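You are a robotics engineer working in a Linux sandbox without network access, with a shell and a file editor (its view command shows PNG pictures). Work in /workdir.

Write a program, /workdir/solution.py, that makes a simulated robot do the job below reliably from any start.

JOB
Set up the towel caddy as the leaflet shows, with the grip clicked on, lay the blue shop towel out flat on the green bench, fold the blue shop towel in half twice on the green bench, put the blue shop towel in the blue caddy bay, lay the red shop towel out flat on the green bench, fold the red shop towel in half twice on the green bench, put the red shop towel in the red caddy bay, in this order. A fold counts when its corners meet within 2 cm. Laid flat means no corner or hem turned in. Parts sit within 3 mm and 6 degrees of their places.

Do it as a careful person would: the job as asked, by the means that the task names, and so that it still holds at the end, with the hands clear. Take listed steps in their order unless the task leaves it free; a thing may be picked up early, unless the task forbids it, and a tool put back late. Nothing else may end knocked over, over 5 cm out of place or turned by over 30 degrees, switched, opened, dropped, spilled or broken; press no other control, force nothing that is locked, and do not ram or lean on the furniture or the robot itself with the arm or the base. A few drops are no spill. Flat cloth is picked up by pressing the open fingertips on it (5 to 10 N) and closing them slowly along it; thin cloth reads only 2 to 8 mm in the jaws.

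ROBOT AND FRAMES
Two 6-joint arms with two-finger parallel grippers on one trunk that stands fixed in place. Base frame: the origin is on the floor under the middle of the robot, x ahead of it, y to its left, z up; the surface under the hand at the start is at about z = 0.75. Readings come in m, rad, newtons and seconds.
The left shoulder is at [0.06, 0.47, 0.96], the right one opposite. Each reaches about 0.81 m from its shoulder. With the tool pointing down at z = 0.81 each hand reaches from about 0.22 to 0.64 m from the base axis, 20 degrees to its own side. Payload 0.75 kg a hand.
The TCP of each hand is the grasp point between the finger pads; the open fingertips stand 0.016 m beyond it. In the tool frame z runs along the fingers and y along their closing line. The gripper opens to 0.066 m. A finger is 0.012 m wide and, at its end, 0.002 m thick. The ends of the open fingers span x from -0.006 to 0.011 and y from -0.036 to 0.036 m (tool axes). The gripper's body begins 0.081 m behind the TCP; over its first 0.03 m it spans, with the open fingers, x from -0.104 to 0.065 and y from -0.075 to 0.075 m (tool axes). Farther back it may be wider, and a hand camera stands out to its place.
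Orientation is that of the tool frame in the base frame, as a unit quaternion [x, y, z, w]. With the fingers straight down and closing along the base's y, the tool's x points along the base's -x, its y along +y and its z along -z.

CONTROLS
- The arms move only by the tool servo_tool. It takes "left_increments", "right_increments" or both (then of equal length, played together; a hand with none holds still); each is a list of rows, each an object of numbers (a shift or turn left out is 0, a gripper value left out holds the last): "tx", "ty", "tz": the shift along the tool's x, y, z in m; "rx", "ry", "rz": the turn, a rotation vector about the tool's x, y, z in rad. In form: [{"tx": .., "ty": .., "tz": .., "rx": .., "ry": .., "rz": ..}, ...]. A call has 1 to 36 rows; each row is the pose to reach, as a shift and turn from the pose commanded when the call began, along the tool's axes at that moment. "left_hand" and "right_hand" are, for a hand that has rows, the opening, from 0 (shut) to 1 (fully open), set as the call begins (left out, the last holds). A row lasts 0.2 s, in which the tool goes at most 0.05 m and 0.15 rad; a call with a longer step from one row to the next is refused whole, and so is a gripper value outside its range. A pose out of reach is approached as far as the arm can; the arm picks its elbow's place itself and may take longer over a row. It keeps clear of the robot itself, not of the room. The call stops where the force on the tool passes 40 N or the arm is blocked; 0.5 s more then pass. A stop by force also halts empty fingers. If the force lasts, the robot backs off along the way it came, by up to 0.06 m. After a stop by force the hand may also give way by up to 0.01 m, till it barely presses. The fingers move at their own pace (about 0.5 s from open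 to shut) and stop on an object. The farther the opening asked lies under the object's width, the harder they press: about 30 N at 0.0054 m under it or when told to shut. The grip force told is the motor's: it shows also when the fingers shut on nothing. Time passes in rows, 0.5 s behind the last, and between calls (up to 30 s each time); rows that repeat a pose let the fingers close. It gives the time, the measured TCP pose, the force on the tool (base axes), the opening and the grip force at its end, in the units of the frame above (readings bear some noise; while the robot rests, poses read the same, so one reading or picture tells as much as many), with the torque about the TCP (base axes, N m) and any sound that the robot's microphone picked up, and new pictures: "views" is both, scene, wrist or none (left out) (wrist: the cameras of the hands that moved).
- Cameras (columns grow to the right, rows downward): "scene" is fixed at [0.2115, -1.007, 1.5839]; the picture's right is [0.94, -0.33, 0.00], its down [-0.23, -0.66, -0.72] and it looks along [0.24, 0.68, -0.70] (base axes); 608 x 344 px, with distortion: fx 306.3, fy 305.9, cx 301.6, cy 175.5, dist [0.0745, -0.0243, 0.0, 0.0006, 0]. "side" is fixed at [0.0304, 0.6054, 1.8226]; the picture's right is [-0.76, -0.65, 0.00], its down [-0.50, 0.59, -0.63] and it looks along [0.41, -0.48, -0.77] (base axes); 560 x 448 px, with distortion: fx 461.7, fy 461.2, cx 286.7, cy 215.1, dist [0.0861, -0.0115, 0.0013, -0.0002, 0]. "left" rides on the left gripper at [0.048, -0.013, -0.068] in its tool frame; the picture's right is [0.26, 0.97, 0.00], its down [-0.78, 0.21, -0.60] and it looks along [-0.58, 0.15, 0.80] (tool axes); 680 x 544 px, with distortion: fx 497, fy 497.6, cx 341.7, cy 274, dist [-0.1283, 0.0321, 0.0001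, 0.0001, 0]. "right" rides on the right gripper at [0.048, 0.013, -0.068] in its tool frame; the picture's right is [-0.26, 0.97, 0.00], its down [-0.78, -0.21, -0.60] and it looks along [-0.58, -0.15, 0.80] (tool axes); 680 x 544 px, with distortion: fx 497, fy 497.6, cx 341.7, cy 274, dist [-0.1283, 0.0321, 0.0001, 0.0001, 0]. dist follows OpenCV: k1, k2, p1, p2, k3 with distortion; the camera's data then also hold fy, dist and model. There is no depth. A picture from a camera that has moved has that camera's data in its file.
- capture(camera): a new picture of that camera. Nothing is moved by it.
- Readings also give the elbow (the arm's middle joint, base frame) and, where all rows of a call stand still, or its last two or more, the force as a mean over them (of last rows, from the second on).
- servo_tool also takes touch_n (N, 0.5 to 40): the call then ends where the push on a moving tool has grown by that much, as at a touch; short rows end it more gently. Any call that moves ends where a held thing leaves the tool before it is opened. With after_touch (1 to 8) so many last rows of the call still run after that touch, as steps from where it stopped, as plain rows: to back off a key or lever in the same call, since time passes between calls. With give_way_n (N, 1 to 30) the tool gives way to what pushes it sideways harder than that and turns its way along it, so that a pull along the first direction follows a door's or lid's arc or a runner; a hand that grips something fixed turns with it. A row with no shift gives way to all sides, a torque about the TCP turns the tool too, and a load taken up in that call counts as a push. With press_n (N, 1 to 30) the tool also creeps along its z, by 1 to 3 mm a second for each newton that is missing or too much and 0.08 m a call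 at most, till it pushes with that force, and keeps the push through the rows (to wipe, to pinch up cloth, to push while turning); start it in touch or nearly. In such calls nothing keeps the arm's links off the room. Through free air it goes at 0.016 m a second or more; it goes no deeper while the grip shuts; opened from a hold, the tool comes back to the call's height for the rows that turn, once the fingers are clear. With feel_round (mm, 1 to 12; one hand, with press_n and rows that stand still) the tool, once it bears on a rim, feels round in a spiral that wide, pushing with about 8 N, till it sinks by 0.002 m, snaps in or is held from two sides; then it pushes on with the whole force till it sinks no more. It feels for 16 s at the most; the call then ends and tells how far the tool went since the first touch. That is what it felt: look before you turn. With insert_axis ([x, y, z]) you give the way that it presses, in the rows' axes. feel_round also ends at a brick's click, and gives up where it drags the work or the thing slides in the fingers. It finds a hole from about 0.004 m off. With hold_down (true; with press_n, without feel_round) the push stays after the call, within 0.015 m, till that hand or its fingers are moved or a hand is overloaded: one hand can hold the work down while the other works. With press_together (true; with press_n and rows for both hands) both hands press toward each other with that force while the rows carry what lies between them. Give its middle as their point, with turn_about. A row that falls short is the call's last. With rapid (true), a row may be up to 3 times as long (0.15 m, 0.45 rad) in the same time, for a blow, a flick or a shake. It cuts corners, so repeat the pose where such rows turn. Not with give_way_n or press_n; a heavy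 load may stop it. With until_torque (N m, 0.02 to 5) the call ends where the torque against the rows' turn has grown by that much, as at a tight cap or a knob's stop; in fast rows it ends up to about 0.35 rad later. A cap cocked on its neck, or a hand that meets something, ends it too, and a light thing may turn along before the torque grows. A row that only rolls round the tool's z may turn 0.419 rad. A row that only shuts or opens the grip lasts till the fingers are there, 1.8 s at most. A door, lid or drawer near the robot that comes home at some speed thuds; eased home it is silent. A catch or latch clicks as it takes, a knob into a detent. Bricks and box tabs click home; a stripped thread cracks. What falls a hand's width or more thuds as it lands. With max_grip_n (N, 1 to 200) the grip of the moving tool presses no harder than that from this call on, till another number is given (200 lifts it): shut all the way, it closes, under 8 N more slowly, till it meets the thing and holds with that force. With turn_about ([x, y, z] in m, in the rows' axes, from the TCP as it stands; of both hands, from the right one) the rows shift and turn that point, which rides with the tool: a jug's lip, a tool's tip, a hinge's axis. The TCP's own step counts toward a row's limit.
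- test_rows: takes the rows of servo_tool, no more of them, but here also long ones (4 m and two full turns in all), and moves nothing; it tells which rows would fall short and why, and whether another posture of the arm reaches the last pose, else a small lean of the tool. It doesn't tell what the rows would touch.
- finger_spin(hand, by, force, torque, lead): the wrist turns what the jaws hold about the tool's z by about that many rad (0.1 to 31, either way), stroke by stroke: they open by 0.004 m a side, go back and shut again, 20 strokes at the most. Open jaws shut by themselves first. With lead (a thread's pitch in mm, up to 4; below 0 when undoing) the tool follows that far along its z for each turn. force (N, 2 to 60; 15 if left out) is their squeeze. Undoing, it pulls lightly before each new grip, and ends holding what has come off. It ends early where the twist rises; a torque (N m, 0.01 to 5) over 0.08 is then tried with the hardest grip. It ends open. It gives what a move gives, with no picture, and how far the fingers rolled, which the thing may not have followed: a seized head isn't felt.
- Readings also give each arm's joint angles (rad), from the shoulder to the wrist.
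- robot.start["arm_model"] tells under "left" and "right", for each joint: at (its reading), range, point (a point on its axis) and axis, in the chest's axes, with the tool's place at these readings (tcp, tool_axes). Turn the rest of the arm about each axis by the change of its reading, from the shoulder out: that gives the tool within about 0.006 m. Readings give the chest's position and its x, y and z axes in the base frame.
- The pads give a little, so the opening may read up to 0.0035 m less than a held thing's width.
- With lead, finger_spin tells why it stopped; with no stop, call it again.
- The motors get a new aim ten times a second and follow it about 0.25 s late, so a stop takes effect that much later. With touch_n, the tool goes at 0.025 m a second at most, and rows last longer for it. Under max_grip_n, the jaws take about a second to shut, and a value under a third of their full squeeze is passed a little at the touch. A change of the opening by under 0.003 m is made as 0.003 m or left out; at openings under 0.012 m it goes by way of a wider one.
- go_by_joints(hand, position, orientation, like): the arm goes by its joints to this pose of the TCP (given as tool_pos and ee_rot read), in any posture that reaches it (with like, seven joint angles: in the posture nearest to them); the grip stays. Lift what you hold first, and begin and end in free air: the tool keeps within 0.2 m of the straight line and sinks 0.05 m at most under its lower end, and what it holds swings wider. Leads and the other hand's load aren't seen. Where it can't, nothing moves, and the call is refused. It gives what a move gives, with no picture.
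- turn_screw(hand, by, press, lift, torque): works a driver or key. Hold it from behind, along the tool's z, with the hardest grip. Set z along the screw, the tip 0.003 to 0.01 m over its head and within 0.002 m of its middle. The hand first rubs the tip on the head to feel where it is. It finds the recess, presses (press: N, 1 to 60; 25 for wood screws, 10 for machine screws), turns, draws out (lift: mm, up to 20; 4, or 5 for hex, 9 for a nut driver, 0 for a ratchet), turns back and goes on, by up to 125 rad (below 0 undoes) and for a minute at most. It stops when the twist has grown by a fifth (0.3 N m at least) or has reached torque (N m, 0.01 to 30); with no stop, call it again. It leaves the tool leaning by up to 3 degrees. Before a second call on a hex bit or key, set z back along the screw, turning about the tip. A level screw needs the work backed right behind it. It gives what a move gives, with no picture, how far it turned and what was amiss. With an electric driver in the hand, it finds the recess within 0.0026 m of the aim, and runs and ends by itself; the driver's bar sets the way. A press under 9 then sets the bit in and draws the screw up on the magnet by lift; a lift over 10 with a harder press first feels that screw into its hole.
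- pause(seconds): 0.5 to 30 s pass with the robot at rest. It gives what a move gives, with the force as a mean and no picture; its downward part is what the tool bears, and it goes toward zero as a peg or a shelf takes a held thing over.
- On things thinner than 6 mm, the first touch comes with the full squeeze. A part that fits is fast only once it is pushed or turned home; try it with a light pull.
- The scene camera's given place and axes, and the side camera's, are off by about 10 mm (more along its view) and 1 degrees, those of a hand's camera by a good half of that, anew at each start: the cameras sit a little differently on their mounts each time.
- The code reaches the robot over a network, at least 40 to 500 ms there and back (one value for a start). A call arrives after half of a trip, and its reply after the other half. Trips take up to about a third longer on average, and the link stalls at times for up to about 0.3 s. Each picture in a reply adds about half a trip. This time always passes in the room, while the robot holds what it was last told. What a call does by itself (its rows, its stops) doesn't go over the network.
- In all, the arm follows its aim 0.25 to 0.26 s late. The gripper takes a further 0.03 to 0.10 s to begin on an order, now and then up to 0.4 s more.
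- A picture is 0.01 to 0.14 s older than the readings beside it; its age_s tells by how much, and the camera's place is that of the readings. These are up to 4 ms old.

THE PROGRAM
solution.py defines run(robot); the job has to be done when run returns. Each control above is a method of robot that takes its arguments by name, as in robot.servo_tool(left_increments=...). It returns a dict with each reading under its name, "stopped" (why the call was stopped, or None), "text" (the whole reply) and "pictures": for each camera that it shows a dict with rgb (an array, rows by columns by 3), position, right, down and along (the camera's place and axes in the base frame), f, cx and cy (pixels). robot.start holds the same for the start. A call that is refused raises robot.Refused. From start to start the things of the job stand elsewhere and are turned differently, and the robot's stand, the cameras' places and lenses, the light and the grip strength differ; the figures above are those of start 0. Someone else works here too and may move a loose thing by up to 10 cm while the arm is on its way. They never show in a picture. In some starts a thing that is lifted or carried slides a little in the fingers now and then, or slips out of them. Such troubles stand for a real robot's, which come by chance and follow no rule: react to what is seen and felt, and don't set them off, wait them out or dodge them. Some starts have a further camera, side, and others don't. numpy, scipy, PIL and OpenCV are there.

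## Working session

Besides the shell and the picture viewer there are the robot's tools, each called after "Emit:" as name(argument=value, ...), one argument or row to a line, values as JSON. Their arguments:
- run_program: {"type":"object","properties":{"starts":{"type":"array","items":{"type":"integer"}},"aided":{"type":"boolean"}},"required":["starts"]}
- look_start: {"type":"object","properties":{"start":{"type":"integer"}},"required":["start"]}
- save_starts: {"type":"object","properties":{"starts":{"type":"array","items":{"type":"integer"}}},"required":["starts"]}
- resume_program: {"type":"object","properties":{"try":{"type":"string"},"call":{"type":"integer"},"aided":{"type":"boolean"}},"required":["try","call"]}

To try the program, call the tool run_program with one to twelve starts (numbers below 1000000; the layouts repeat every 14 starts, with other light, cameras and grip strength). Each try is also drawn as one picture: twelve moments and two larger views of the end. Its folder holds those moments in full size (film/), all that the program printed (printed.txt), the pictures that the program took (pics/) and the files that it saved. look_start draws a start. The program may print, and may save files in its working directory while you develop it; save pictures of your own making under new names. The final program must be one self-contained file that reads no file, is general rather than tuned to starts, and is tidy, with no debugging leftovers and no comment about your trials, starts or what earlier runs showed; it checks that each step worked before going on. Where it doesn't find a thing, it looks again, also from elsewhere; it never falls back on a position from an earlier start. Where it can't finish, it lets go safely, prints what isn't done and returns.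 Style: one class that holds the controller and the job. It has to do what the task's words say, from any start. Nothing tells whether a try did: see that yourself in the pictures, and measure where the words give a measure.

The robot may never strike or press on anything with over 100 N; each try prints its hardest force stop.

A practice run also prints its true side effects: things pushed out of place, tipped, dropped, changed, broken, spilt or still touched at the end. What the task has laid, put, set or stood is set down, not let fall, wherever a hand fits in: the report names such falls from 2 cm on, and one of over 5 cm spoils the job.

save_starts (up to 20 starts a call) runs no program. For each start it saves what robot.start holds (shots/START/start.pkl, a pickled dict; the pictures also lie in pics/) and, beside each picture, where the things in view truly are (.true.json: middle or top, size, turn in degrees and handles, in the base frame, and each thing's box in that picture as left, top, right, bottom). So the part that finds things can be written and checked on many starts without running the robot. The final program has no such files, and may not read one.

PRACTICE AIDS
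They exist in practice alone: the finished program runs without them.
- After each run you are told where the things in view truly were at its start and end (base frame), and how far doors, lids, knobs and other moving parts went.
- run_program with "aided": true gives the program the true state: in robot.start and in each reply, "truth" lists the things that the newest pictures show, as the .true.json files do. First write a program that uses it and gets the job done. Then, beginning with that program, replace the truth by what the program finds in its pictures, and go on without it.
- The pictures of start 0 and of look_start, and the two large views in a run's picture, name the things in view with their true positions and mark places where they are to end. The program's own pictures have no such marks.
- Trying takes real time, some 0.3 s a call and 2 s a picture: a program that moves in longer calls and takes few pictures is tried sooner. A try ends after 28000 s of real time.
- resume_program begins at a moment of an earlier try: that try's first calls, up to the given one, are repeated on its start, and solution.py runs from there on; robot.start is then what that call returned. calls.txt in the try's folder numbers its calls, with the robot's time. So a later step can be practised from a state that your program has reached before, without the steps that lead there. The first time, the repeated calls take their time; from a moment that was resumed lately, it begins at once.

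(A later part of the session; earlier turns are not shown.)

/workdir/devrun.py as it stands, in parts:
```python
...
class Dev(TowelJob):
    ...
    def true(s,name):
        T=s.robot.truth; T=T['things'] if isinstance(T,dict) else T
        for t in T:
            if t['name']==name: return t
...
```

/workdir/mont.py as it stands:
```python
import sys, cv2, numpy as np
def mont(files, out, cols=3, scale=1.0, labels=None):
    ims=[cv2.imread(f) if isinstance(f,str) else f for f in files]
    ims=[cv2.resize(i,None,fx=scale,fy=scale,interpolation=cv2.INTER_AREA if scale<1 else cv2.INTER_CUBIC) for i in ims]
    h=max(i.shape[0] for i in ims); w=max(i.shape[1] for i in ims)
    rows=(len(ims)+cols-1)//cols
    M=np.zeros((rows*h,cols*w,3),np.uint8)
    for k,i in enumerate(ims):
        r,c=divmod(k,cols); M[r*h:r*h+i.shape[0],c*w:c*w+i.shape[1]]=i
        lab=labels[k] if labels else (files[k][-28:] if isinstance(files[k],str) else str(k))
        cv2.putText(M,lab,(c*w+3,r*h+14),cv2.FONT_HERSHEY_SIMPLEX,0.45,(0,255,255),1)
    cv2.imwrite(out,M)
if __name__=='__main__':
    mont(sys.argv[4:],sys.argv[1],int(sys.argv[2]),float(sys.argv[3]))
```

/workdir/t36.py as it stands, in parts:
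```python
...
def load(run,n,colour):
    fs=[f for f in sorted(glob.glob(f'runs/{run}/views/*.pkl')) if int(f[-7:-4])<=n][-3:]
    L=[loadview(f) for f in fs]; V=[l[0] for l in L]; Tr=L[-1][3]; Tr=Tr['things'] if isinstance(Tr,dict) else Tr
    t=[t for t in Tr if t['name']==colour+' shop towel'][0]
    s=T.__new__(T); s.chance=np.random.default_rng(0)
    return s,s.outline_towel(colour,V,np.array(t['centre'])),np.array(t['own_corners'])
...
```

```bash
cd /workdir; cat src/p5_caddy*; cat devrun.py
```

```text
    # ----------------------------------------------------------------------- caddy

    def view_caddy(self, u, v, distance, yaw, pitch):
        """The right hand's view of a place in the caddy's frame, or None where it has no way there."""
        mount = self.arms["right"].mount
        rotation = hand_down(np.radians(yaw), np.radians(pitch)) @ mount[1]
        pose = compose(self.caddy, compose(((u, v, 0.03) - distance * rotation[:, 2], rotation), invert(mount)))
        return self.look("right") if self.clear_of_room(pose) and self.try_jump("right", pose) else None

    def place_caddy(self, pose):
        self.caddy = (at(pose[0], 0), turn([0, 0, bearing(pose[1][:, 0])]))

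    def track_caddy(self, view, reaches=(16, 8, 4, 3)):
        """Brings the caddy's place up to date from a view. Tells whether enough of it showed."""
        fit = self.fit_model(view, self.caddy, self.caddy_edges, reaches, [0.003, 0.003, 1e-5, 1e-4, 1e-4, 0.01])
        if not fit or fit.support < max(40, 0.6 * fit.traced):
            return False
        self.place_caddy(fit.pose)
        return True

    def survey(self, places):
        """Views of places in and round the caddy, with the caddy's own place checked first."""
        for _ in range(3):
            views = list(filter(None, (self.view_caddy(*place) for place in places)))
            sights = [sight for view in views for sight in [self.sight_caddy(view, self.caddy, 0)] if sight]
            sight = max(sights, key=lambda sight: sight.support, default=None)
            if sight and sight.support > 90 and self.track_caddy(sight.view):
                return views
            self.place_caddy(self.find_caddy().pose)
        raise JobError("the caddy is not to be seen")

    def sight_part(self, part, view, guess, spread, reaches=(24, 12, 6, 4, 3), any_colour=False):
        """The fit of a part near a guessed pose, with the share of its silhouette that was found."""
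        fit = self.fit_model(view, guess, lambda eye: self.part_edges(part, eye, any_colour), reaches, spread)
        if fit:
            points = np.concatenate([line.points for line in self.part_edges(part, fit.camera[0])])
            in_sight = sample(view.masks["seen"], project(view, fit.camera, points)[None]).sum()
            fit.share = fit.support / max(in_sight, 0.5 * len(points))
        return fit

    def resight_part(self, part, view, guess, spread, wide):
        """The fit of a part that is most likely still at the guess; it is sought widely only if that fits better."""
        near = self.sight_part(part, view, guess, np.divide(spread, 5), (7, 4, 3))
        far = self.sight_part(part, view, guess, spread, (wide, wide // 2, 8, 4, 3))
        return far if far and far.share > max(0.55, near.share + 0.25 if near else 0) else near

    @staticmethod
    def colour_on(part, view, pose):
        """How much of the part's top has the part's colour, if it is at this pose; None if that is out of sight."""
        (half, _), (_, height) = part.outline[-2:]
        top = [(u * part.thick, v * half, height - 0.005) for u in (-0.25, 0, 0.25) for v in np.linspace(-0.75, 0.75, 9)]
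        pixels = project(view, compose(invert(pose), view.camera), top)[None]
        seen = sample(view.masks["seen"], pixels)
        return (seen * sample(view.masks[part.colour], pixels)).sum() / seen.sum() if seen.mean() > 0.4 else None

    def search_part(self, part, views):
        """Rough poses at which the views show the part standing."""
        step, height, length = 0.002, part.outline[1][1], 2 * part.outline[0][0]
        points = grid((0.16, -0.66), (0.72, 0.1), step, FLOOR + height)
        votes = []
        for view in views:
            pixels = pixels_of(view, points)
            vote = sample(view.masks["seen"], pixels) * (2 * sample(view.masks[part.colour], pixels) - 1)
            if part.colour in LABELS:
                drop = (view.camera[0][2] - BENCH_Z - FLOOR) / (view.camera[0][2] - points[0, 0, 2])
                behind = (view.camera[0] + drop * (points - view.camera[0]) - self.caddy[0]) @ self.caddy[1]
                vote[(np.abs(behind[..., 0] - LABELS[part.colour]) < 0.028) & (np.abs(behind[..., 1]) < 0.058)
                     & (vote > 0)] = 0.3
            votes.append(vote)
        least = np.min(votes, 0)
        shape = np.where(least < -0.5, -1, np.max(votes, 0)).astype(np.float32)
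        x, y = np.mgrid[-55:56, -55:56] * step
        yaws, scores = bearing(self.caddy[1][:, 0]) + np.arange(-15, 15) * np.pi / 30, []
        for yaw in yaws:
            beyond = np.maximum(np.abs(x * np.cos(yaw) + y * np.sin(yaw)) - part.thick / 2,
                                np.abs(y * np.cos(yaw) - x * np.sin(yaw)) - length / 2)
            core, ring = beyond < 0, (beyond > 0.002) & (beyond < 0.01)
            scores.append(cv2.filter2D(shape, -1, core / core.sum() - 0.7 * ring / ring.sum()))
        score, best, poses = np.max(scores, 0), np.argmax(scores, 0), []
        for _ in range(3):
            k = np.unravel_index(score.argmax(), score.shape)
            inside = (np.abs((points[k] - self.caddy[0]) @ self.caddy[1])[:2] < [CADDY_U, CADDY_V]).all()
            poses.append((at(points[k], FLOOR * inside), turn([0, 0, yaws[best[k]]])))
            score[np.linalg.norm(points - points[k], axis=2) < 0.02] = -1
        return poses

    def find_part(self, part):
        """The pose at which the part stands."""
        for places in SURVEYS:
            views = self.survey(places)
            guesses = self.search_part(part, views)
            if part is DIVIDER:
                guesses.append(compose(self.caddy, placed(*SPARE_SLOT)))
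            fits = [self.sight_part(part, view, guess, STANDING) for guess in guesses for view in views]
            self.log(part.name, "find", [fit and round(float(fit.share), 2) for fit in fits])
            fits = [fit for fit in fits if fit and all(
                colour is None or colour > 0.6 for colour in (self.colour_on(part, view, fit.pose) for view in views))]
            best = max(fits, key=lambda fit: fit.share, default=None)
            self.log(part.name, "best", best and self.rel(best.pose))
            if best and best.share > 0.4:
                return best.pose
        raise JobError(f"the {part.name} is not to be seen")

    @staticmethod
    def grasp_of(part):
        """The tool's pose on the part, in the part's frame."""
        return fingertips_at((0, 0, part.hold), hand_down(0.0 if part.by_ends else np.pi / 2, part.pitch))

    @staticmethod
    def play_of(part):
        """The freedoms in which a held part may lie off its place between the fingers."""
        return np.array([1, 0, 1, 0, 1, 0] if part.by_ends else [0, 1, 1, 1, 0, 0])

    def holds(self, part):
        size = 2 * part.outline[0][0] if part.by_ends else part.thick
        return abs(self.width("right") - size + 0.001) < 0.003

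    def pick_part(self, part, pose, fixed):
        """Takes the part and lifts it clear of the caddy's rim. Tells whether it is held.

        fixed says that the part sits in the caddy's slots or on its wall, and so goes with the caddy.
        """
        grasp, inside = self.grasp_of(part), compose(invert(self.caddy), pose)
        self.jump("right", raised(compose(pose, grasp), 0.12))
        self.move({"right": raised(compose(pose, grasp), 0.06)}, grip={"right": 1.0})
        view = self.look("right")
        if fixed:
            if not self.track_caddy(view) and part is DIVIDER:
                return False
            pose = compose(self.caddy, inside)
        else:
            fit = self.resight_part(part, view, pose, STANDING, 24)
            self.log("hover", fit and (fit.share, fit.support, self.rel(fit.pose)))
            if fit and fit.share > 0.6:
                pose = fit.pose
            elif not fit or fit.share < 0.2 or (self.colour_on(part, view, pose) or 0) < 0.8:
                return False
        goal = compose(pose, grasp)
        self.move({"right": raised(goal, 0.035)}, grip={"right": 1.0 if part.by_ends else (part.thick + 0.016) / JAW})
        self.move({"right": goal}, speed=0.08, rest=1)
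        self.hold(["right"], grip={"right": 0.0}, max_grip_n=200)
        self.log("shut", self.width("right"), self.rel(compose(self.pose("right"), invert(grasp))))
        shift = gap(placed(), compose(grasp, compose(invert(self.pose("right")), pose)))
        self.held = compose(invert(grasp), nudge(placed(), shift * self.play_of(part)))
        if self.holds(part):
            self.move({"right": raised(goal, RIM + 0.005)}, speed=0.08)
        return self.holds(part)

    def part_at(self, part, u=0.0, v=0.0, z=0.0, lean=0.0):
        """The tool's pose that has the held part this far off its seat."""
        offset = (np.add(part.seat, (u, v, z)), turn([0, lean, 0]))
        return compose(compose(self.caddy, offset), invert(self.held))

    @staticmethod
    def silhouette(part, view, pose, margin):
        """The pixels that the part covers at this pose."""
        body = [(u * (part.thick / 2 + margin), side * (v + margin), z + margin * np.sign(z - 0.001))
                for v, z in part.outline for u in (-1, 1) for side in (-1, 1)]
        pixels = np.clip(project(view, compose(invert(pose), view.camera), body), -3000, 3000)
        return cv2.fillConvexPoly(np.zeros(view.rgb.shape[:2], np.uint8), cv2.convexHull(pixels.astype(np.int32)), 1) > 0

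    def sight_held(self, part, view, bumped):
        """Brings the held part's pose in the tool frame up to date; a bumped clip may have swung between the pads."""
        def match(pose):
            inside = self.silhouette(part, view, pose, 0.0) & (view.masks["seen"] > 0)
            return 2 * (inside & coloured).sum() - inside.sum()

        guess = compose(view.tool, self.held)
        coloured = cv2.morphologyEx(view.masks[part.colour], cv2.MORPH_CLOSE, np.ones((15, 15))) > 0
        if bumped and part.by_ends:
            best = max((compose(compose(view.tool, (PAD, turn([0, angle, 0]))), compose((-PAD, np.eye(3)), self.held))
                        for angle in np.linspace(0, 2.3 * part.lean, 21)), key=match)
            guess = best if match(best) > 1.15 * match(guess) else guess
        spread = np.where(self.play_of(part), [0.003] * 3 + [0.08] * 3, [0.0001] * 3 + [0.001] * 3)
        fit = self.resight_part(part, view, guess, spread, 48)
        self.log("held", fit and fit.share, fit and gap(placed(), compose(invert(compose(view.tool, self.held)), fit.pose)) * 1000)
        self.held = compose(invert(view.tool), fit.pose if fit and fit.share > 0.55 else guess)

    def carry_part(self, part, bumped):
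        """Brings the held part over its seat, by way of a look at the caddy and at the part in the fingers."""
        u, v, z = compose(invert(self.caddy), compose(self.pose("right"), self.held))[0] - part.seat
        crossing = part.by_ends and (part.pause != 0 or u * part.seat[0] < -0.8 * part.seat[0] ** 2)
        over = max(z, (0.105 if crossing else RIM + 0.012) - part.seat[2], part.entry + 0.02)
        self.move({"right": [self.part_at(part, u, v, over), self.part_at(part, part.pause, 0, over)]}, speed=0.15)
        view = self.look("right")
        self.sight_held(part, view, bumped)
        hidden = self.silhouette(part, view, compose(view.tool, self.held), 0.002)
        for mask in view.masks.values():
            mask[hidden] = 0
        before = self.caddy
        tracked = self.track_caddy(view)
        self.log("track", tracked, gap(before, self.caddy) * 1000)
        self.move({"right": [self.part_at(part, z=over), self.part_at(part, part.beside, 0, part.entry + 0.018, part.lean)]},
                  speed=0.1)
        self.move({"right": self.part_at(part, part.beside, 0, part.entry + 0.003, part.lean)}, speed=0.025)

    def insert_part(self, part, aside):
        """Feels the held part into its place: it sways across the caddy, slides along it and straightens up.

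        Tells whether it went in.
        """
        beside, lean, push = part.beside, part.lean, part.feel
        rim, ledge = part.entry - 0.002, part.entry - part.notch - 0.0006
        keys = [(0, beside, 0, rim + 0.004, lean, 0), (3, beside, 0, rim, lean, 1)]
        keys += [(5 + 2 * k, beside, sway, rim, lean, 2) for k, sway in enumerate((0.002, -0.002, 0.0013, -0.001, 0))]
        keys += [(15, beside, 0, ledge, lean, push), (21, -beside, 0, ledge, lean, push),
                 (26, -0.5 * beside, 0, ledge - 0.001, 0, push), (27, -0.4 * beside, 0, ledge - 0.001, 0, push),
                 (31, 0, 0, ledge - 0.008, 0, 1), (32, 0, 0, ledge - 0.008, 0, 1)]
        marks, *columns = zip(*keys)
        u, v, z, lean, push = (np.interp(np.arange(1, marks[-1] + 1), marks, column) for column in columns)
        path = [self.part_at(part, *row) for row in zip(u, v + aside, z, lean)]
        for rows in (slice(0, 15), slice(15, None)):
            stopped = self.follow({"right": path[rows]}, forces={"right": np.outer(push[rows], -UP)})
            short = self.pose("right")[0][2] - path[rows][-1][0][2]
            self.log("entered", stopped, short * 1000, self.state["right_contact_force"], self.width("right"))
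            if stopped or short > (0.002 if rows.start else 0.004) or not self.holds(part):
                return False
        return True

    def press(self, force):
        """Pushes straight down with growing force, till something clicks. Tells whether it did."""
        (x, y, _), rotation = self.arms["right"].goal
        for push in range(4, force + 1, 4):
            pose = (np.array([x, y, self.pose("right")[0][2] - 0.001]), rotation)
            stopped = self.follow({"right": [pose] * 2}, forces={"right": -push * UP})
            self.log("press", push, self.rel((fingertips_of(self.pose("right")), self.caddy[1]))[0], self.state["right_contact_force"])
            clicked = "heard" in self.state["text"]
            if stopped or clicked:
                break
        self.follow({"right": [self.pose("right")]})
        return clicked

    def push_home(self, part):
        """Pushes on the part's top with the shut fingers. Tells whether it clicked."""
        top = np.add(part.seat, (0, 0, part.outline[-1][1] + 0.004))
        pose = compose(self.caddy, fingertips_at(top, hand_down(0.0, part.pitch)))
        self.move({"right": at(self.pose("right")[0], top[2] + 0.04)})
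        self.move({"right": raised(pose, 0.02)}, grip={"right": 0.0})
        self.move({"right": pose}, speed=0.06)
        return self.press(part.push)

    def settle_clip(self, part):
        """Rocks the clip between the loose fingers till it sinks into its notch, and pushes it home."""
        self.hold(["right"], grip={"right": (2 * part.outline[0][0] + 0.003) / JAW})
        pose, across = self.pose("right"), self.caddy[1][:, 1]
        self.follow({"right": [(pose[0] + 0.001 * sway * across, pose[1])
                               for sway in (2, 4, 4, 1, -2, -4, -4, -1, 2, 2.5, 0, -1, 0)]})
< truncated lines 248-543 >
...bs(tilt)),tilt) for h,g in grips.items()}
    P=poses(.004)
    if jump:
        mid=np.mean([p[0] for p in P.values()],0)
        for h,p in P.items(): s.jump(h,(p[0]+.09*UP+.03*unit(p[0]-mid),p[1]))
    s.move({h:raised(p,.04) for h,p in P.items()},grip=dict.fromkeys(P,0.0))
    s.touch_down(P,force)
    for w in np.linspace(.004,reach,steps+1)[1:]:
        s.follow({h:[p] for h,p in poses(w).items()},forces=dict.fromkeys(P,-force*UP),grip=dict.fromkeys(P,w/JAW))
    s.hold(list(P),1)
    s.log('ironed',[(gap(poses(reach)[h],s.pose(h))[:3]*1000,s.width(h)) for h in P])
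    s.move({h:s.pose(h)[0]+.08*UP for h in P},speed=.15)
def midpinch(s,towel,spots,pitch,bite=.030,force=7):
    P={h:fingertips_over(p,hand_down(bearing(a),pitch),.001) for h,(p,a) in spots.items()}
    s.approach(towel,P,bite/JAW); s.touch_down(P,force)
    s.hold(list(P),2,grip=dict.fromkeys(P,0.0),max_grip_n=30)
    s.log('pinched',[(gap(P[h],s.pose(h))[:3]*1000,s.width(h)) for h in P]); return P
DRAPE=[(0.0,.150),(.04,.135),(.09,.11),(.14,.07),(.19,.03),(.23,.006)]
def drape(s,P,start,way,half=None,shape=DRAPE,c='blue'):
    """P poses; start: middle point where the lay begins; way: unit direction"""
    mid=np.mean([fingertips_of(p) for p in P.values()],0)
    def at_(pt,z): return {h:fingertips_over(at(pt,0)+fingertips_of(p)-mid,p[1],z) for h,p in P.items()}
    s.carry(seq(at_(mid,.06),at_(mid,shape[0][1]),at_(start,shape[0][1])),.12); s.hold(list(P),2); tc(s,c,'hanging')
    s.carry(seq(*[at_(np.array(start)+d*np.array(way),z) for d,z in shape[1:]]),.12); tc(s,c,'laid')
    s.log('width',[s.width(h) for h in P]); s.let_go(list(P)); tc(s,c,'released')
def prep(s):
    n=unit([1,1,0])
    g=SimpleNamespace(point=at((.293,-.134),0),inward=n,along=np.cross(UP,n),pitch=0.0)
    s.park('left')
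    iron(s,{'right':g},inside=.045,reach=.064,tilt=-.015,jump=True); s.hold(['right'],grip={'right':1.0})
    towel=s.find_towel('blue',WORK)
    C=s.quad_of(towel).corners; o=np.argsort(C[:,0]); near=C[o[:2]]; far=C[o[2:]]; near=near[np.argsort(-near[:,1])]; far=far[np.argsort(-far[:,1])]
    M=near+unit(far-near)*.137; e=unit(M[1]-M[0])
    P=midpinch(s,towel,{'left':(M[0]+.02*e,e),'right':(M[1]-.02*e,-e)},.2)
    drape(s,P,(.50,-.02),(-1,0),shape=[(0.0,.150),(.035,.135),(.08,.11),(.125,.07),(.17,.03),(.21,.006)])
    towel=s.find_towel('blue',(.36,-.02)); s.mark('fold1'); return towel
def quad4(s,towel):
    C=s.quad_of(towel).corners; o=np.argsort(C[:,0]); near=C[o[:2]]; far=C[o[2:]]; return near[np.argsort(-near[:,1])],far[np.argsort(-far[:,1])]
def iron2(s,pair,centre,turnby=.6):
    G={}
    for h,p,q in zip(HANDS,pair,pair[::-1]):
        e=unit(q-p); n=np.cross(UP,e); n*=np.sign(n@(centre-p)); inward=unit(n*np.cos(turnby)+e*np.sin(turnby)); along=unit(e-(e@inward)*inward)
        G[h]=SimpleNamespace(point=p+.003*along,inward=inward,along=along,pitch=0.1 if p[0]<.45 else .35)
    iron(s,G,inside=.048,reach=.064,tilt=-.015,jump=True); s.hold(HANDS,grip=dict.fromkeys(HANDS,1.0))
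SHALLOW=[(0.0,.142),(.02,.127),(.07,.115),(.12,.10),(.165,.075),(.21,.04),(.245,.006)]
def drape2(s,P,start,way,lean,shape,c='blue'):
    mid=np.mean([fingertips_of(p) for p in P.values()],0); T=turn(lean*np.cross(UP,[*way,0]))
    def at_(pt,z,R): return {h:fingertips_over(at(pt,0)+fingertips_of(p)-mid,R@p[1],z) for h,p in P.items()}
    I=np.eye(3)
    s.carry(seq(at_(mid,.06,I),at_(mid,shape[0][1],I),at_(start,shape[0][1],T)),.12); s.hold(list(P),2); tc(s,c,'hanging')
    s.carry(seq(*[at_(np.array(start)+d*np.array(way),z,T) for d,z in shape[1:]]),.12); tc(s,c,'laid')
    s.log('width',[s.width(h) for h in P],[s.joints(h) for h in P])
    s.follow({h:[s.arms[h].goal]*3 for h in P},grip=dict.fromkeys(P,.25))
    s.move({h:[s.pose(h)[0]-.05*s.pose(h)[1][:,2],s.pose(h)[0]-.05*s.pose(h)[1][:,2]+.06*UP] for h in P},speed=.12)
    s.hold(list(P),grip=dict.fromkeys(P,1.0)); tc(s,c,'released')
def axis_of(s,towel):
    C=s.quad_of(towel).corners; d=np.roll(C,-1,0)-C; k=np.argmax(np.abs(d[:,1])); a=unit(d[k]-d[k-2]); a=np.cross(a,UP); return C.mean(0),a*np.sign(a[0])
def stow2(s,towel,c='blue',force=7):
    m,a=axis_of(s,towel); s.survey(BAY_VIEWS[c][:1])
    P=midpinch(s,towel,{'right':(at(m,.004),a)},0,bite=.066,force=force); tc(s,c,'pinched'); s.look('right')
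    B=lambda z:compose(s.caddy,fingertips_at((LABELS[c],0,z),hand_down(0.0)))
    s.carry({'right':[raised(P['right'],.11),B(.115)]},.1); tc(s,c,'over bay'); s.look('right'); s.log(s.width('right'))
    s.move({'right':B(.04)},.08); s.touch_down({'right':B(.011)},3); tc(s,c,'down')
    for w in (.3,.55,.8,1): s.follow({'right':[B(.011)]},forces={'right':-3*UP},grip={'right':w})
    s.hold(['right'],1); tc(s,c,'spread')
    s.move({'right':B(.12)},.1); s.log('stowed',s.is_stowed(c))
```

```bash
cd /workdir; cat an6.py; python3 an6.py 062; sed -n 1,75p devrun.py
```

```text
# follow each corner through fold 2
import sys,glob,re,numpy as np
f=lambda a:str(np.round(a).astype(int).tolist()).replace(' ','')
def arr(l,tag): return np.array(eval('[['+l.split(tag)[1].split('[[',1)[1].lstrip('[').split(']]')[0]+']]'),float)
for d in sorted(glob.glob(f'runs/{sys.argv[1]}*')):
    L=open(d+'/log.txt').read().split('\n')
    for i,l in enumerate(L):
        if 'TRUE plumb' in l and [x for x in L[:i] if 'STATE' in x][-1].endswith(' 1'):
            S=[arr(x,'TRUE') for x in L[:i] if 'SEEN' in x]; Pn=arr([x for x in L[:i] if 'TRUE pinched' in x][-1],'pinched'); P=arr(l,'plumb')
            E=arr([x for x in L[i:] if 'SEEN' in x][0],'TRUE'); A=S[-1]; B=S[-2]
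            o=np.argsort(-A[:,0]); far=sorted(o[:2],key=lambda k:-A[k,2]); near=sorted(o[2:],key=lambda k:-A[k,2]); BO,LI=far; TO,UI=near
            sp=[x for x in L[:i] if 'spans' in x][-2:]; mx=np.mean([eval(x[x.rindex('['):])[0] for x in sp]); g=[x for x in L[:i] if 'pinched' in x and 'TRUE' not in x][-1]
            ax=B[BO]-B[TO]; ax/=np.linalg.norm(ax)
            print(d[14:],'z',f(A[[BO,LI,UI,TO],2]),'top-bot before turn',f([(B[BO]-B[LI])@ax,(B[TO]-B[UI])@ax]),'strip x-mid',f(A[[BO,LI,UI,TO],0]-mx),'y',f(A[[BO,LI,UI,TO],1]-A[:,1].mean()),'drawn in',f((Pn-A)[[BO,LI,UI,TO],0]),'plumb z',f(P[[BO,LI,UI,TO],2]),'end',f(E[BO,0]-E[[LI,UI,TO],0]),f(E[[LI,UI,TO],1]-E[BO,1]))
100 z [3,1,1,8] top-bot before turn [-1,-2] strip x-mid [140,141,-134,-136] y [6,4,-6,-4] drawn in [-27,-20,30,31] plumb z [38,29,31,34] end [14,21,21] [3,12,10]
100 z [3,1,1,10] top-bot before turn [-2,0] strip x-mid [140,143,-132,-132] y [9,7,-8,-7] drawn in [-27,-28,30,29] plumb z [45,34,33,38] end [15,8,12] [2,5,6]
89 z [3,1,1,6] top-bot before turn [3,3] strip x-mid [144,142,-133,-130] y [10,5,-7,-8] drawn in [-27,-26,31,31] plumb z [32,30,21,32] end [4,20,6] [0,20,2]
89 z [5,1,1,7] top-bot before turn [2,-1] strip x-mid [143,142,-129,-131] y [6,6,-8,-6] drawn in [-25,-25,32,49] plumb z [30,27,30,57] end [2,3,-10] [-1,2,-6]
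90 z [3,1,1,2] top-bot before turn [-1,-2] strip x-mid [133,135,-140,-142] y [6,3,-5,-3] drawn in [-28,-29,32,32] plumb z [34,32,33,34] end [5,4,6] [-1,4,5]
91 z [12,1,1,3] top-bot before turn [-4,-3] strip x-mid [132,136,-140,-142] y [0,5,-2,-2] drawn in [-36,-35,30,29] plumb z [34,32,28,29] end [4,23,28] [2,4,6]
91 z [5,1,1,10] top-bot before turn [-1,-2] strip x-mid [136,137,-136,-138] y [4,8,-6,-6] drawn in [-29,-28,30,30] plumb z [32,15,32,33] end [24,10,11] [17,5,3]
92 z [2,1,1,7] top-bot before turn [0,-2] strip x-mid [143,143,-131,-132] y [4,7,-1,-10] drawn in [-27,-28,30,30] plumb z [34,32,29,31] end [7,8,14] [3,4,1]
92 z [3,1,1,13] top-bot before turn [-5,-6] strip x-mid [143,147,-124,-130] y [5,9,-9,-6] drawn in [-27,-17,25,30] plumb z [32,5,31,37] end [28,4,2] [22,6,1]
94 z [3,1,1,8] top-bot before turn [0,0] strip x-mid [139,140,-134,-135] y [8,4,-8,-6] drawn in [-32,-33,29,28] plumb z [43,32,31,33] end [11,5,12] [3,2,4]
94 z [15,1,1,4] top-bot before turn [-6,-5] strip x-mid [137,144,-131,-136] y [6,8,-9,-4] drawn in [-26,-22,31,32] plumb z [36,15,35,35] end [16,-1,2] [12,-1,0]
95 z [3,1,1,4] top-bot before turn [1,0] strip x-mid [140,139,-135,-136] y [10,6,-8,-6] drawn in [-28,-27,29,31] plumb z [34,28,34,45] end [8,8,-7] [2,0,-7]
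96 z [3,1,1,8] top-bot before turn [-2,-1] strip x-mid [139,141,-135,-136] y [8,9,-8,-8] drawn in [-25,-25,34,33] plumb z [31,30,30,30] end [-1,14,15] [-2,2,1]
96 z [9,1,1,6] top-bot before turn [-3,-1] strip x-mid [138,140,-135,-136] y [6,4,-6,-4] drawn in [-28,-28,30,30] plumb z [29,13,32,32] end [25,9,10] [17,5,4]
97 z [3,1,1,6] top-bot before turn [-1,-2] strip x-mid [142,143,-131,-133] y [15,10,-13,-11] drawn in [-26,-22,35,32] plumb z [38,30,36,35] end [17,20,25] [3,7,10]
97 z [6,1,1,3] top-bot before turn [1,-1] strip x-mid [140,140,-132,-134] y [6,4,-6,-4] drawn in [-27,-28,30,32] plumb z [35,32,30,35] end [4,9,10] [0,10,9]
98 z [4,1,1,6] top-bot before turn [-1,-2] strip x-mid [142,143,-132,-134] y [12,7,-11,-8] drawn in [-30,-29,33,32] plumb z [43,36,33,33] end [13,16,24] [1,8,13]
98 z [3,1,1,9] top-bot before turn [-1,-1] strip x-mid [140,141,-132,-133] y [8,6,-8,-6] drawn in [-32,-32,29,29] plumb z [47,37,32,34] end [15,14,21] [3,6,9]
99 z [9,1,1,7] top-bot before turn [-1,0] strip x-mid [134,136,-140,-140] y [8,6,-8,-6] drawn in [-35,-35,30,30] plumb z [35,34,32,35] end [4,4,8] [-1,2,5]
import sys,pickle,time,os; sys.path.insert(0,'/workdir')
from job import *
del run
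import job
np.set_printoptions(linewidth=200,suppress=True,precision=4,legacy='1.25')
r=np.radians
SKIP=('left_','right_','chest','time_s','stops so','left joints allow','right joints allow')
class Counting:
    """robot proxy that counts calls"""
    def __init__(s,robot,n=0): s._r=robot; s.n=n; s.start=robot.start; s.Refused=robot.Refused; s.truth=None; s.t=0
    def __getattr__(s,k):
        f=getattr(s._r,k)
        def g(*a,**kw):
            s.n+=1; o=f(*a,**kw)
            if o.get('truth'): s.truth=o['truth']
            s.t=o.get('time_s',s.t)
            odd=[l[:400] for l in o.get('text','').split('\n') if l and not l.startswith(SKIP)]
            if odd and k not in ('capture','test_rows'): print(f'[{s.n}] TEXT',odd,file=open('log.txt','a'))
            return o
        return g
def tidy(x):
    if isinstance(x,np.ndarray): return tidy(x.tolist())
    if isinstance(x,(list,tuple)): return [tidy(y) for y in x]
    if isinstance(x,dict): return {k:tidy(y) for k,y in x.items()}
    if isinstance(x,(float,np.floating)): return float(f'{x:.3g}') if abs(x)<1 and abs(x)>=5e-4 else round(float(x),1)
    return x
class Dev(TowelJob):
    def log(s,*a):
        with open('log.txt','a') as f: print(f'[{s.robot.n} {s.robot.t:.0f}s]',*map(tidy,a),file=f)
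    def save(s,name):
        d={k:v for k,v in s.__dict__.items() if k not in ('robot','state')}
        pickle.dump((d,s.robot.n),open(name+'.pkl','wb')); s.log('saved',name,'call',s.robot.n,time.strftime('%H:%M:%S'))
    @classmethod
    def load(c,robot,f):
        d,n=pickle.load(open(f,'rb')); s=c.__new__(c); s.chance=np.random.default_rng(0); s.__dict__.update(d); s.robot=Counting(robot,n); s.state=robot.start; return s
    def follow(s,paths,*a,**k):
        o=super().follow(paths,*a,**k)
        m={h:gap(p[-1],s.pose(h)) for h,p in paths.items()}
        if o or any(np.abs(x[:3]).max()>.005 for x in m.values()): s.log('MISS',o,{h:(x[:3]*1000).round().tolist() for h,x in m.items()})
        return o
    def rel(s,pose):
        p=compose(invert(s.caddy),pose); return (p[0]*1000).round(1).tolist(),np.degrees(turn_of(p[1])).round(1).tolist()
    def txt(s): return txt(s)
    def seen(s,towel,views):
        t=s.robot.truth and s.true(towel.colour+' shop towel'); q=s.quad_of(towel)
        s.log('SEEN',towel.colour,'area',towel.area/SIDE**2,'sides',(q.sides*1000).round().astype(int),'blur',q.blurs.round(1),'doubt',[round(c.doubt,1) for c in s.corners_of(towel)[:5]],
              'TRUE',t and ((np.array(t['own_corners'])*1000-[0,0,750]).round().astype(int),t['lies_open'],t['top_z'],'maxd',round(1000*max(np.linalg.norm(np.subtract(a,b)) for a in t['own_corners'] for b in t['own_corners']))))
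        cv2.imwrite(f'o_{s.robot.n:03d}.png',draw_towel(s,towel,views,t)); return towel
    def truth(s,tag):
        if not s.robot.truth: return
        s.robot.capture(camera='side' if s.has_side else 'scene')
        c=getattr(s,'colour','blue'); t=s.true(c+' shop towel')
        if t:
            C=np.array(t['own_corners'])*1000-[0,0,750]
            s.log('TRUE',tag,C.round().astype(int),t['lies_open'],t['top_z'],'maxd',round(max(np.linalg.norm(a-b) for a in C for b in C)))
    has_side=False
    def find_towel(s,c,*a): s.colour=c; return super().find_towel(c,*a)
    def mark(s,part): s.save(getattr(part,'name',part).replace(' ','_'))
    def look(s,hand):
        v=super().look(hand); os.makedirs('views',exist_ok=True)
        pickle.dump((strip(v),s.caddy,getattr(s,'held',None),s.robot.truth),open(f'views/{s.robot.n:03d}.pkl','wb')); return v
    def true(s,name):
        T=s.robot.truth; T=T['things'] if isinstance(T,dict) else T
        for t in T:
            if t['name']==name: return t
import traceback
def guarded(f):
    def run(robot):
        try: f(robot)
        except Exception:
            open('log.txt','a').write(traceback.format_exc()); print('FAILED see log')
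    return run
def tw(s,c='blue',cam='side'):
    o=s.robot.capture(camera=cam); t=s.true(c+' shop towel')
    s.log(c,t and (t['own_corners'],t['lies_open'],t['top_z'])); return t
```

```bash
cd /workdir; grep -h calibration runs/06[0-2]*/log.txt | cut -c1-260 | awk 'NR%3==0' | head -12; grep -h calibration runs/062_start93/log.txt | cut -c1-300; ls runs/062_start93/pics | head -40 | tr '\n' ' '; cat rm.py
```

```text
[33 68s] calibration 15 [281, 196, 170, 204, 179, 175, 196, 197, 247, 107, 211, 239, 230, 163] 12 [0.265, 1.2, 0.558, 0.712, 0.916, 1.1, 1.6, 0.627, 1.1, 1.1, 0.754, 1.1, 2.2, 1.0]
[33 76s] calibration 15 [301, 197, 184, 189, 158, 169, 185, 212, 231, 96, 216, 264, 263, 164] 14 [0.608, 0.952, 1.0, 0.316, 0.805, 0.642, 1.1, 0.812, 1.4, 1.6, 0.994, 1.0, 1.2, 0.505]
[33 59s] calibration 15 [276, 180, 197, 174, 161, 154, 181, 182, 224, 196, 248, 253, 169] 11 [0.778, 1.2, 1.4, 1.4, 0.858, 1.1, 1.5, 0.663, 1.2, 1.4, 1.1, 1.2, 0.484]
[33 61s] calibration 15 [302, 177, 179, 166, 155, 158, 183, 175, 225, 104, 191, 262, 78, 232, 174] 14 [1.0, 1.4, 0.746, 1.8, 1.1, 1.2, 1.2, 0.5, 0.524, 1.2, 0.484, 0.532, 0.7, 0.772, 0.667]
[33 64s] calibration 15 [307, 160, 194, 173, 142, 149, 187, 233, 223, 72, 146, 272, 240, 162] 10 [1.3, 1.2, 0.925, 3.9, 1.5, 0.783, 0.988, 2.1, 1.1, 1.2, 1.7, 1.5, 0.671, 1.6]
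[33 61s] calibration 15 [275, 164, 193, 188, 156, 164, 193, 211, 233, 79, 151, 259, 223, 167] 12 [1.3, 1.2, 0.575, 1.4, 1.9, 1.9, 1.4, 1.2, 8.0, 9.1, 0.828, 0.547, 0.876, 0.878]
[33 65s] calibration 15 [309, 177, 185, 168, 146, 163, 202, 199, 228, 128, 220, 259, 73, 265, 174] 13 [0.763, 1.4, 1.2, 0.932, 0.99, 0.672, 1.9, 0.791, 0.945, 1.4, 0.902, 0.49, 0.786, 2.2, 0.41]
[33 56s] calibration 15 [283, 172, 201, 169, 158, 159, 179, 201, 228, 86, 160, 285, 214, 150] 12 [0.856, 1.5, 1.6, 1.4, 2.6, 0.571, 1.1, 1.2, 2.9, 1.4, 1.3, 2.0, 2.0, 0.519]
[33 52s] calibration 15 [302, 187, 183, 173, 156, 168, 194, 195, 230, 93, 180, 252, 72, 232, 165] 12 [1.0, 1.8, 1.3, 1.8, 1.3, 1.4, 1.5, 1.2, 0.93, 1.5, 0.361, 0.399, 1.4, 0.522, 0.578]
[33 61s] calibration 15 [302, 160, 191, 187, 187, 145, 192, 209, 244, 174, 289, 236, 164] 12 [1.5, 1.1, 1.6, 1.6, 1.5, 0.942, 0.883, 1.5, 1.2, 6.7, 1.5, 1.2, 2.4]
[33 61s] calibration 15 [284, 164, 198, 181, 171, 161, 189, 213, 232, 79, 157, 268, 77, 217, 186] 13 [0.925, 0.854, 0.958, 0.58, 1.0, 1.2, 0.65, 1.8, 0.632, 0.591, 1.9, 2.4, 1.9, 3.8, 1.6]
[33 56s] calibration 15 [277, 160, 187, 172, 171, 163, 189, 194, 238, 91, 141, 266, 91, 199, 158] 13 [1.2, 1.5, 0.882, 1.4, 1.5, 1.3, 1.0, 1.1, 0.861, 1.4, 1.7, 0.972, 1.3, 0.81, 1.4]
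[33 61s] calibration 15 [302, 160, 191, 187, 187, 145, 192, 209, 244, 174, 289, 236, 164] 12 [1.5, 1.1, 1.6, 1.6, 1.5, 0.942, 0.883, 1.5, 1.2, 6.7, 1.5, 1.2, 2.4]
[65 118s] calibration 15 [291, 174, 195, 188, 186, 153, 189, 211, 244, 170, 283, 233, 169] 11 [1.1, 0.812, 1.3, 0.854, 1.4, 0.856, 0.564, 1.4, 1.3, 7.6, 1.5, 1.0, 2.7]
[97 178s] calibration 15 [290, 167, 198, 188, 186, 153, 192, 211, 244, 167, 276, 231, 171] 12 [1.5, 0.912, 1.4, 0.669, 1.7, 1.2, 0.579, 1.5, 1.4, 7.6, 1.2, 0.854, 2.8]
000_left.json 000_left.png 000_right.json 000_right.png 000_scene.json 000_scene.png 000_side.json 000_side.png 003_right.json 003_right.png 006_right.json 006_right.png 008_right.json 008_right.png 011_right.json 011_right.png 013_right.json 013_right.png 016_right.json 016_right.png 018_right.json 018_right.png 021_right.json 021_right.png 023_right.json 023_right.png 027_left.json 027_left.png 030_left.json 030_left.png 032_left.json 032_left.png 035_left.json 035_left.png 037_left.json 037_left.png 040_left.json 040_left.png 044_right.json 044_right.png # montage of one colour's states: rm.py RUN colour first count [starts]
import sys,glob,re
from mont import mont
import numpy as np
run,col,a,n=sys.argv[1],sys.argv[2],int(sys.argv[3]),int(sys.argv[4]); F=[];L=[]
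D=[d for d in sorted(glob.glob(f'runs/{run}*'),key=lambda d:int(d.split('start')[1])) if len(sys.argv)<6 or d.split('start')[1] in sys.argv[5].split(',')]
for d in D:
    N=[int(re.match(r'\[(\d+)',l)[1]) for l in open(d+'/log.txt') if 'SEEN '+col in l][a:a+n]
    for k in range(n):
        F.append(f'{d}/o_{N[k]:03d}.png' if k<len(N) else np.zeros((400,400,3),np.uint8)); L.append(f"{d.split('start')[1]} {N[k] if k<len(N) else ''}")
cols=n*max(1,6//n); mont(F,'v/a.png',cols,min(1,1600/400/cols),L)
```

```bash
cd /workdir; sed -n 245,306p src/p5_caddy.py; python3 - <<'E'
import json,glob
f=sorted(glob.glob('runs/062_start100/pics/*.true.json'))
print(len(f))
if f:
    d=json.load(open(f[-1])); d=d['things'] if isinstance(d,dict) else d
    for t in d:
        if 'towel' in t['name']: print(t)
E
```

```text
        pose, across = self.pose("right"), self.caddy[1][:, 1]
        self.follow({"right": [(pose[0] + 0.001 * sway * across, pose[1])
                               for sway in (2, 4, 4, 1, -2, -4, -4, -1, 2, 2.5, 0, -1, 0)]})
        self.hold(["right"], grip={"right": 1.0})
        return self.push_home(part)

    def fit_part(self, part):
        """Puts the held part in its place and lets go of it. Tells whether it clicked."""
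        for attempt, aside in enumerate((0.0, 0.0, 0.003, -0.003, 0.006, -0.006)):
            self.carry_part(part, attempt > 0)
            if not self.holds(part):
                return False
            if self.insert_part(part, aside):
                break
            self.move({"right": self.pose("right")[0] + 0.025 * UP}, speed=0.08)
        else:
            raise JobError(f"the {part.name} does not go into its place")
        self.move({"right": self.part_at(part, 0, aside, 0.005 if part.by_ends else 0.002)}, speed=0.05)
        if part.by_ends:
            return self.settle_clip(part)
        clicked = self.press(part.push)
        self.hold(["right"], grip={"right": (part.thick + 0.02) / JAW})
        return clicked

    def check_seat(self, part):
        """Looks at the part's place. Tells whether the part is there, and whether it sits right."""
        self.move({"right": at(self.pose("right")[0], 0.15)}, grip={"right": max(self.arms["right"].opening, 0.1)})
        self.hold(["right"], grip={"right": 1.0})
        view = self.survey([part.view])[0]
        seat = compose(self.caddy, placed(*part.seat))
        fit = self.sight_part(part, view, seat, [0.0003, 0.002, 0.002, 0.05, 0.005, 0.005], (8, 5, 4), True)
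        colour = self.colour_on(part, view, seat) or 0
        off = gap(placed(), compose(invert(seat), fit.pose)) if fit else np.ones(6)
        self.log("seated", part.name, colour, fit and (fit.share, fit.support), off * 1000)
        return colour > 0.55, colour > 0.55 and bool(fit) and fit.share > 0.55 and abs(off[2]) < 0.0025 and abs(off[3]) < 0.05

    def install(self, part):
        there = False
        for attempt in range(6):
            if there and part is GRIP:
                clicked = self.push_home(part)
            elif there and part.by_ends and attempt % 3:
                grasp = compose(compose(self.caddy, raised(placed(*part.seat), 0.005)), self.grasp_of(part))
                self.jump("right", raised(grasp, 0.08))
                self.move({"right": [raised(grasp, 0.03), grasp]}, speed=0.08)
                clicked = self.settle_clip(part)
            else:
                pose = compose(self.caddy, raised(placed(*part.seat), 0.005)) if there else self.find_part(part)
                parked = np.abs(compose(invert(self.caddy), pose)[0] - SPARE_SLOT).max() < 0.006 and part is DIVIDER
                pose = compose(self.caddy, placed(*SPARE_SLOT)) if parked else pose
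                clicked = self.pick_part(part, pose, there or parked) and self.fit_part(part)
                self.hold(["right"], grip={"right": min(1.0, (self.width("right") + 0.012) / JAW)})
            there, right = self.check_seat(part)
            if clicked and there if part is GRIP else right:
                return
        raise JobError(f"the {part.name} is not in its place")

    def set_up_caddy(self):
        for part in PARTS:
            self.install(part)
            self.mark(part)

0
```

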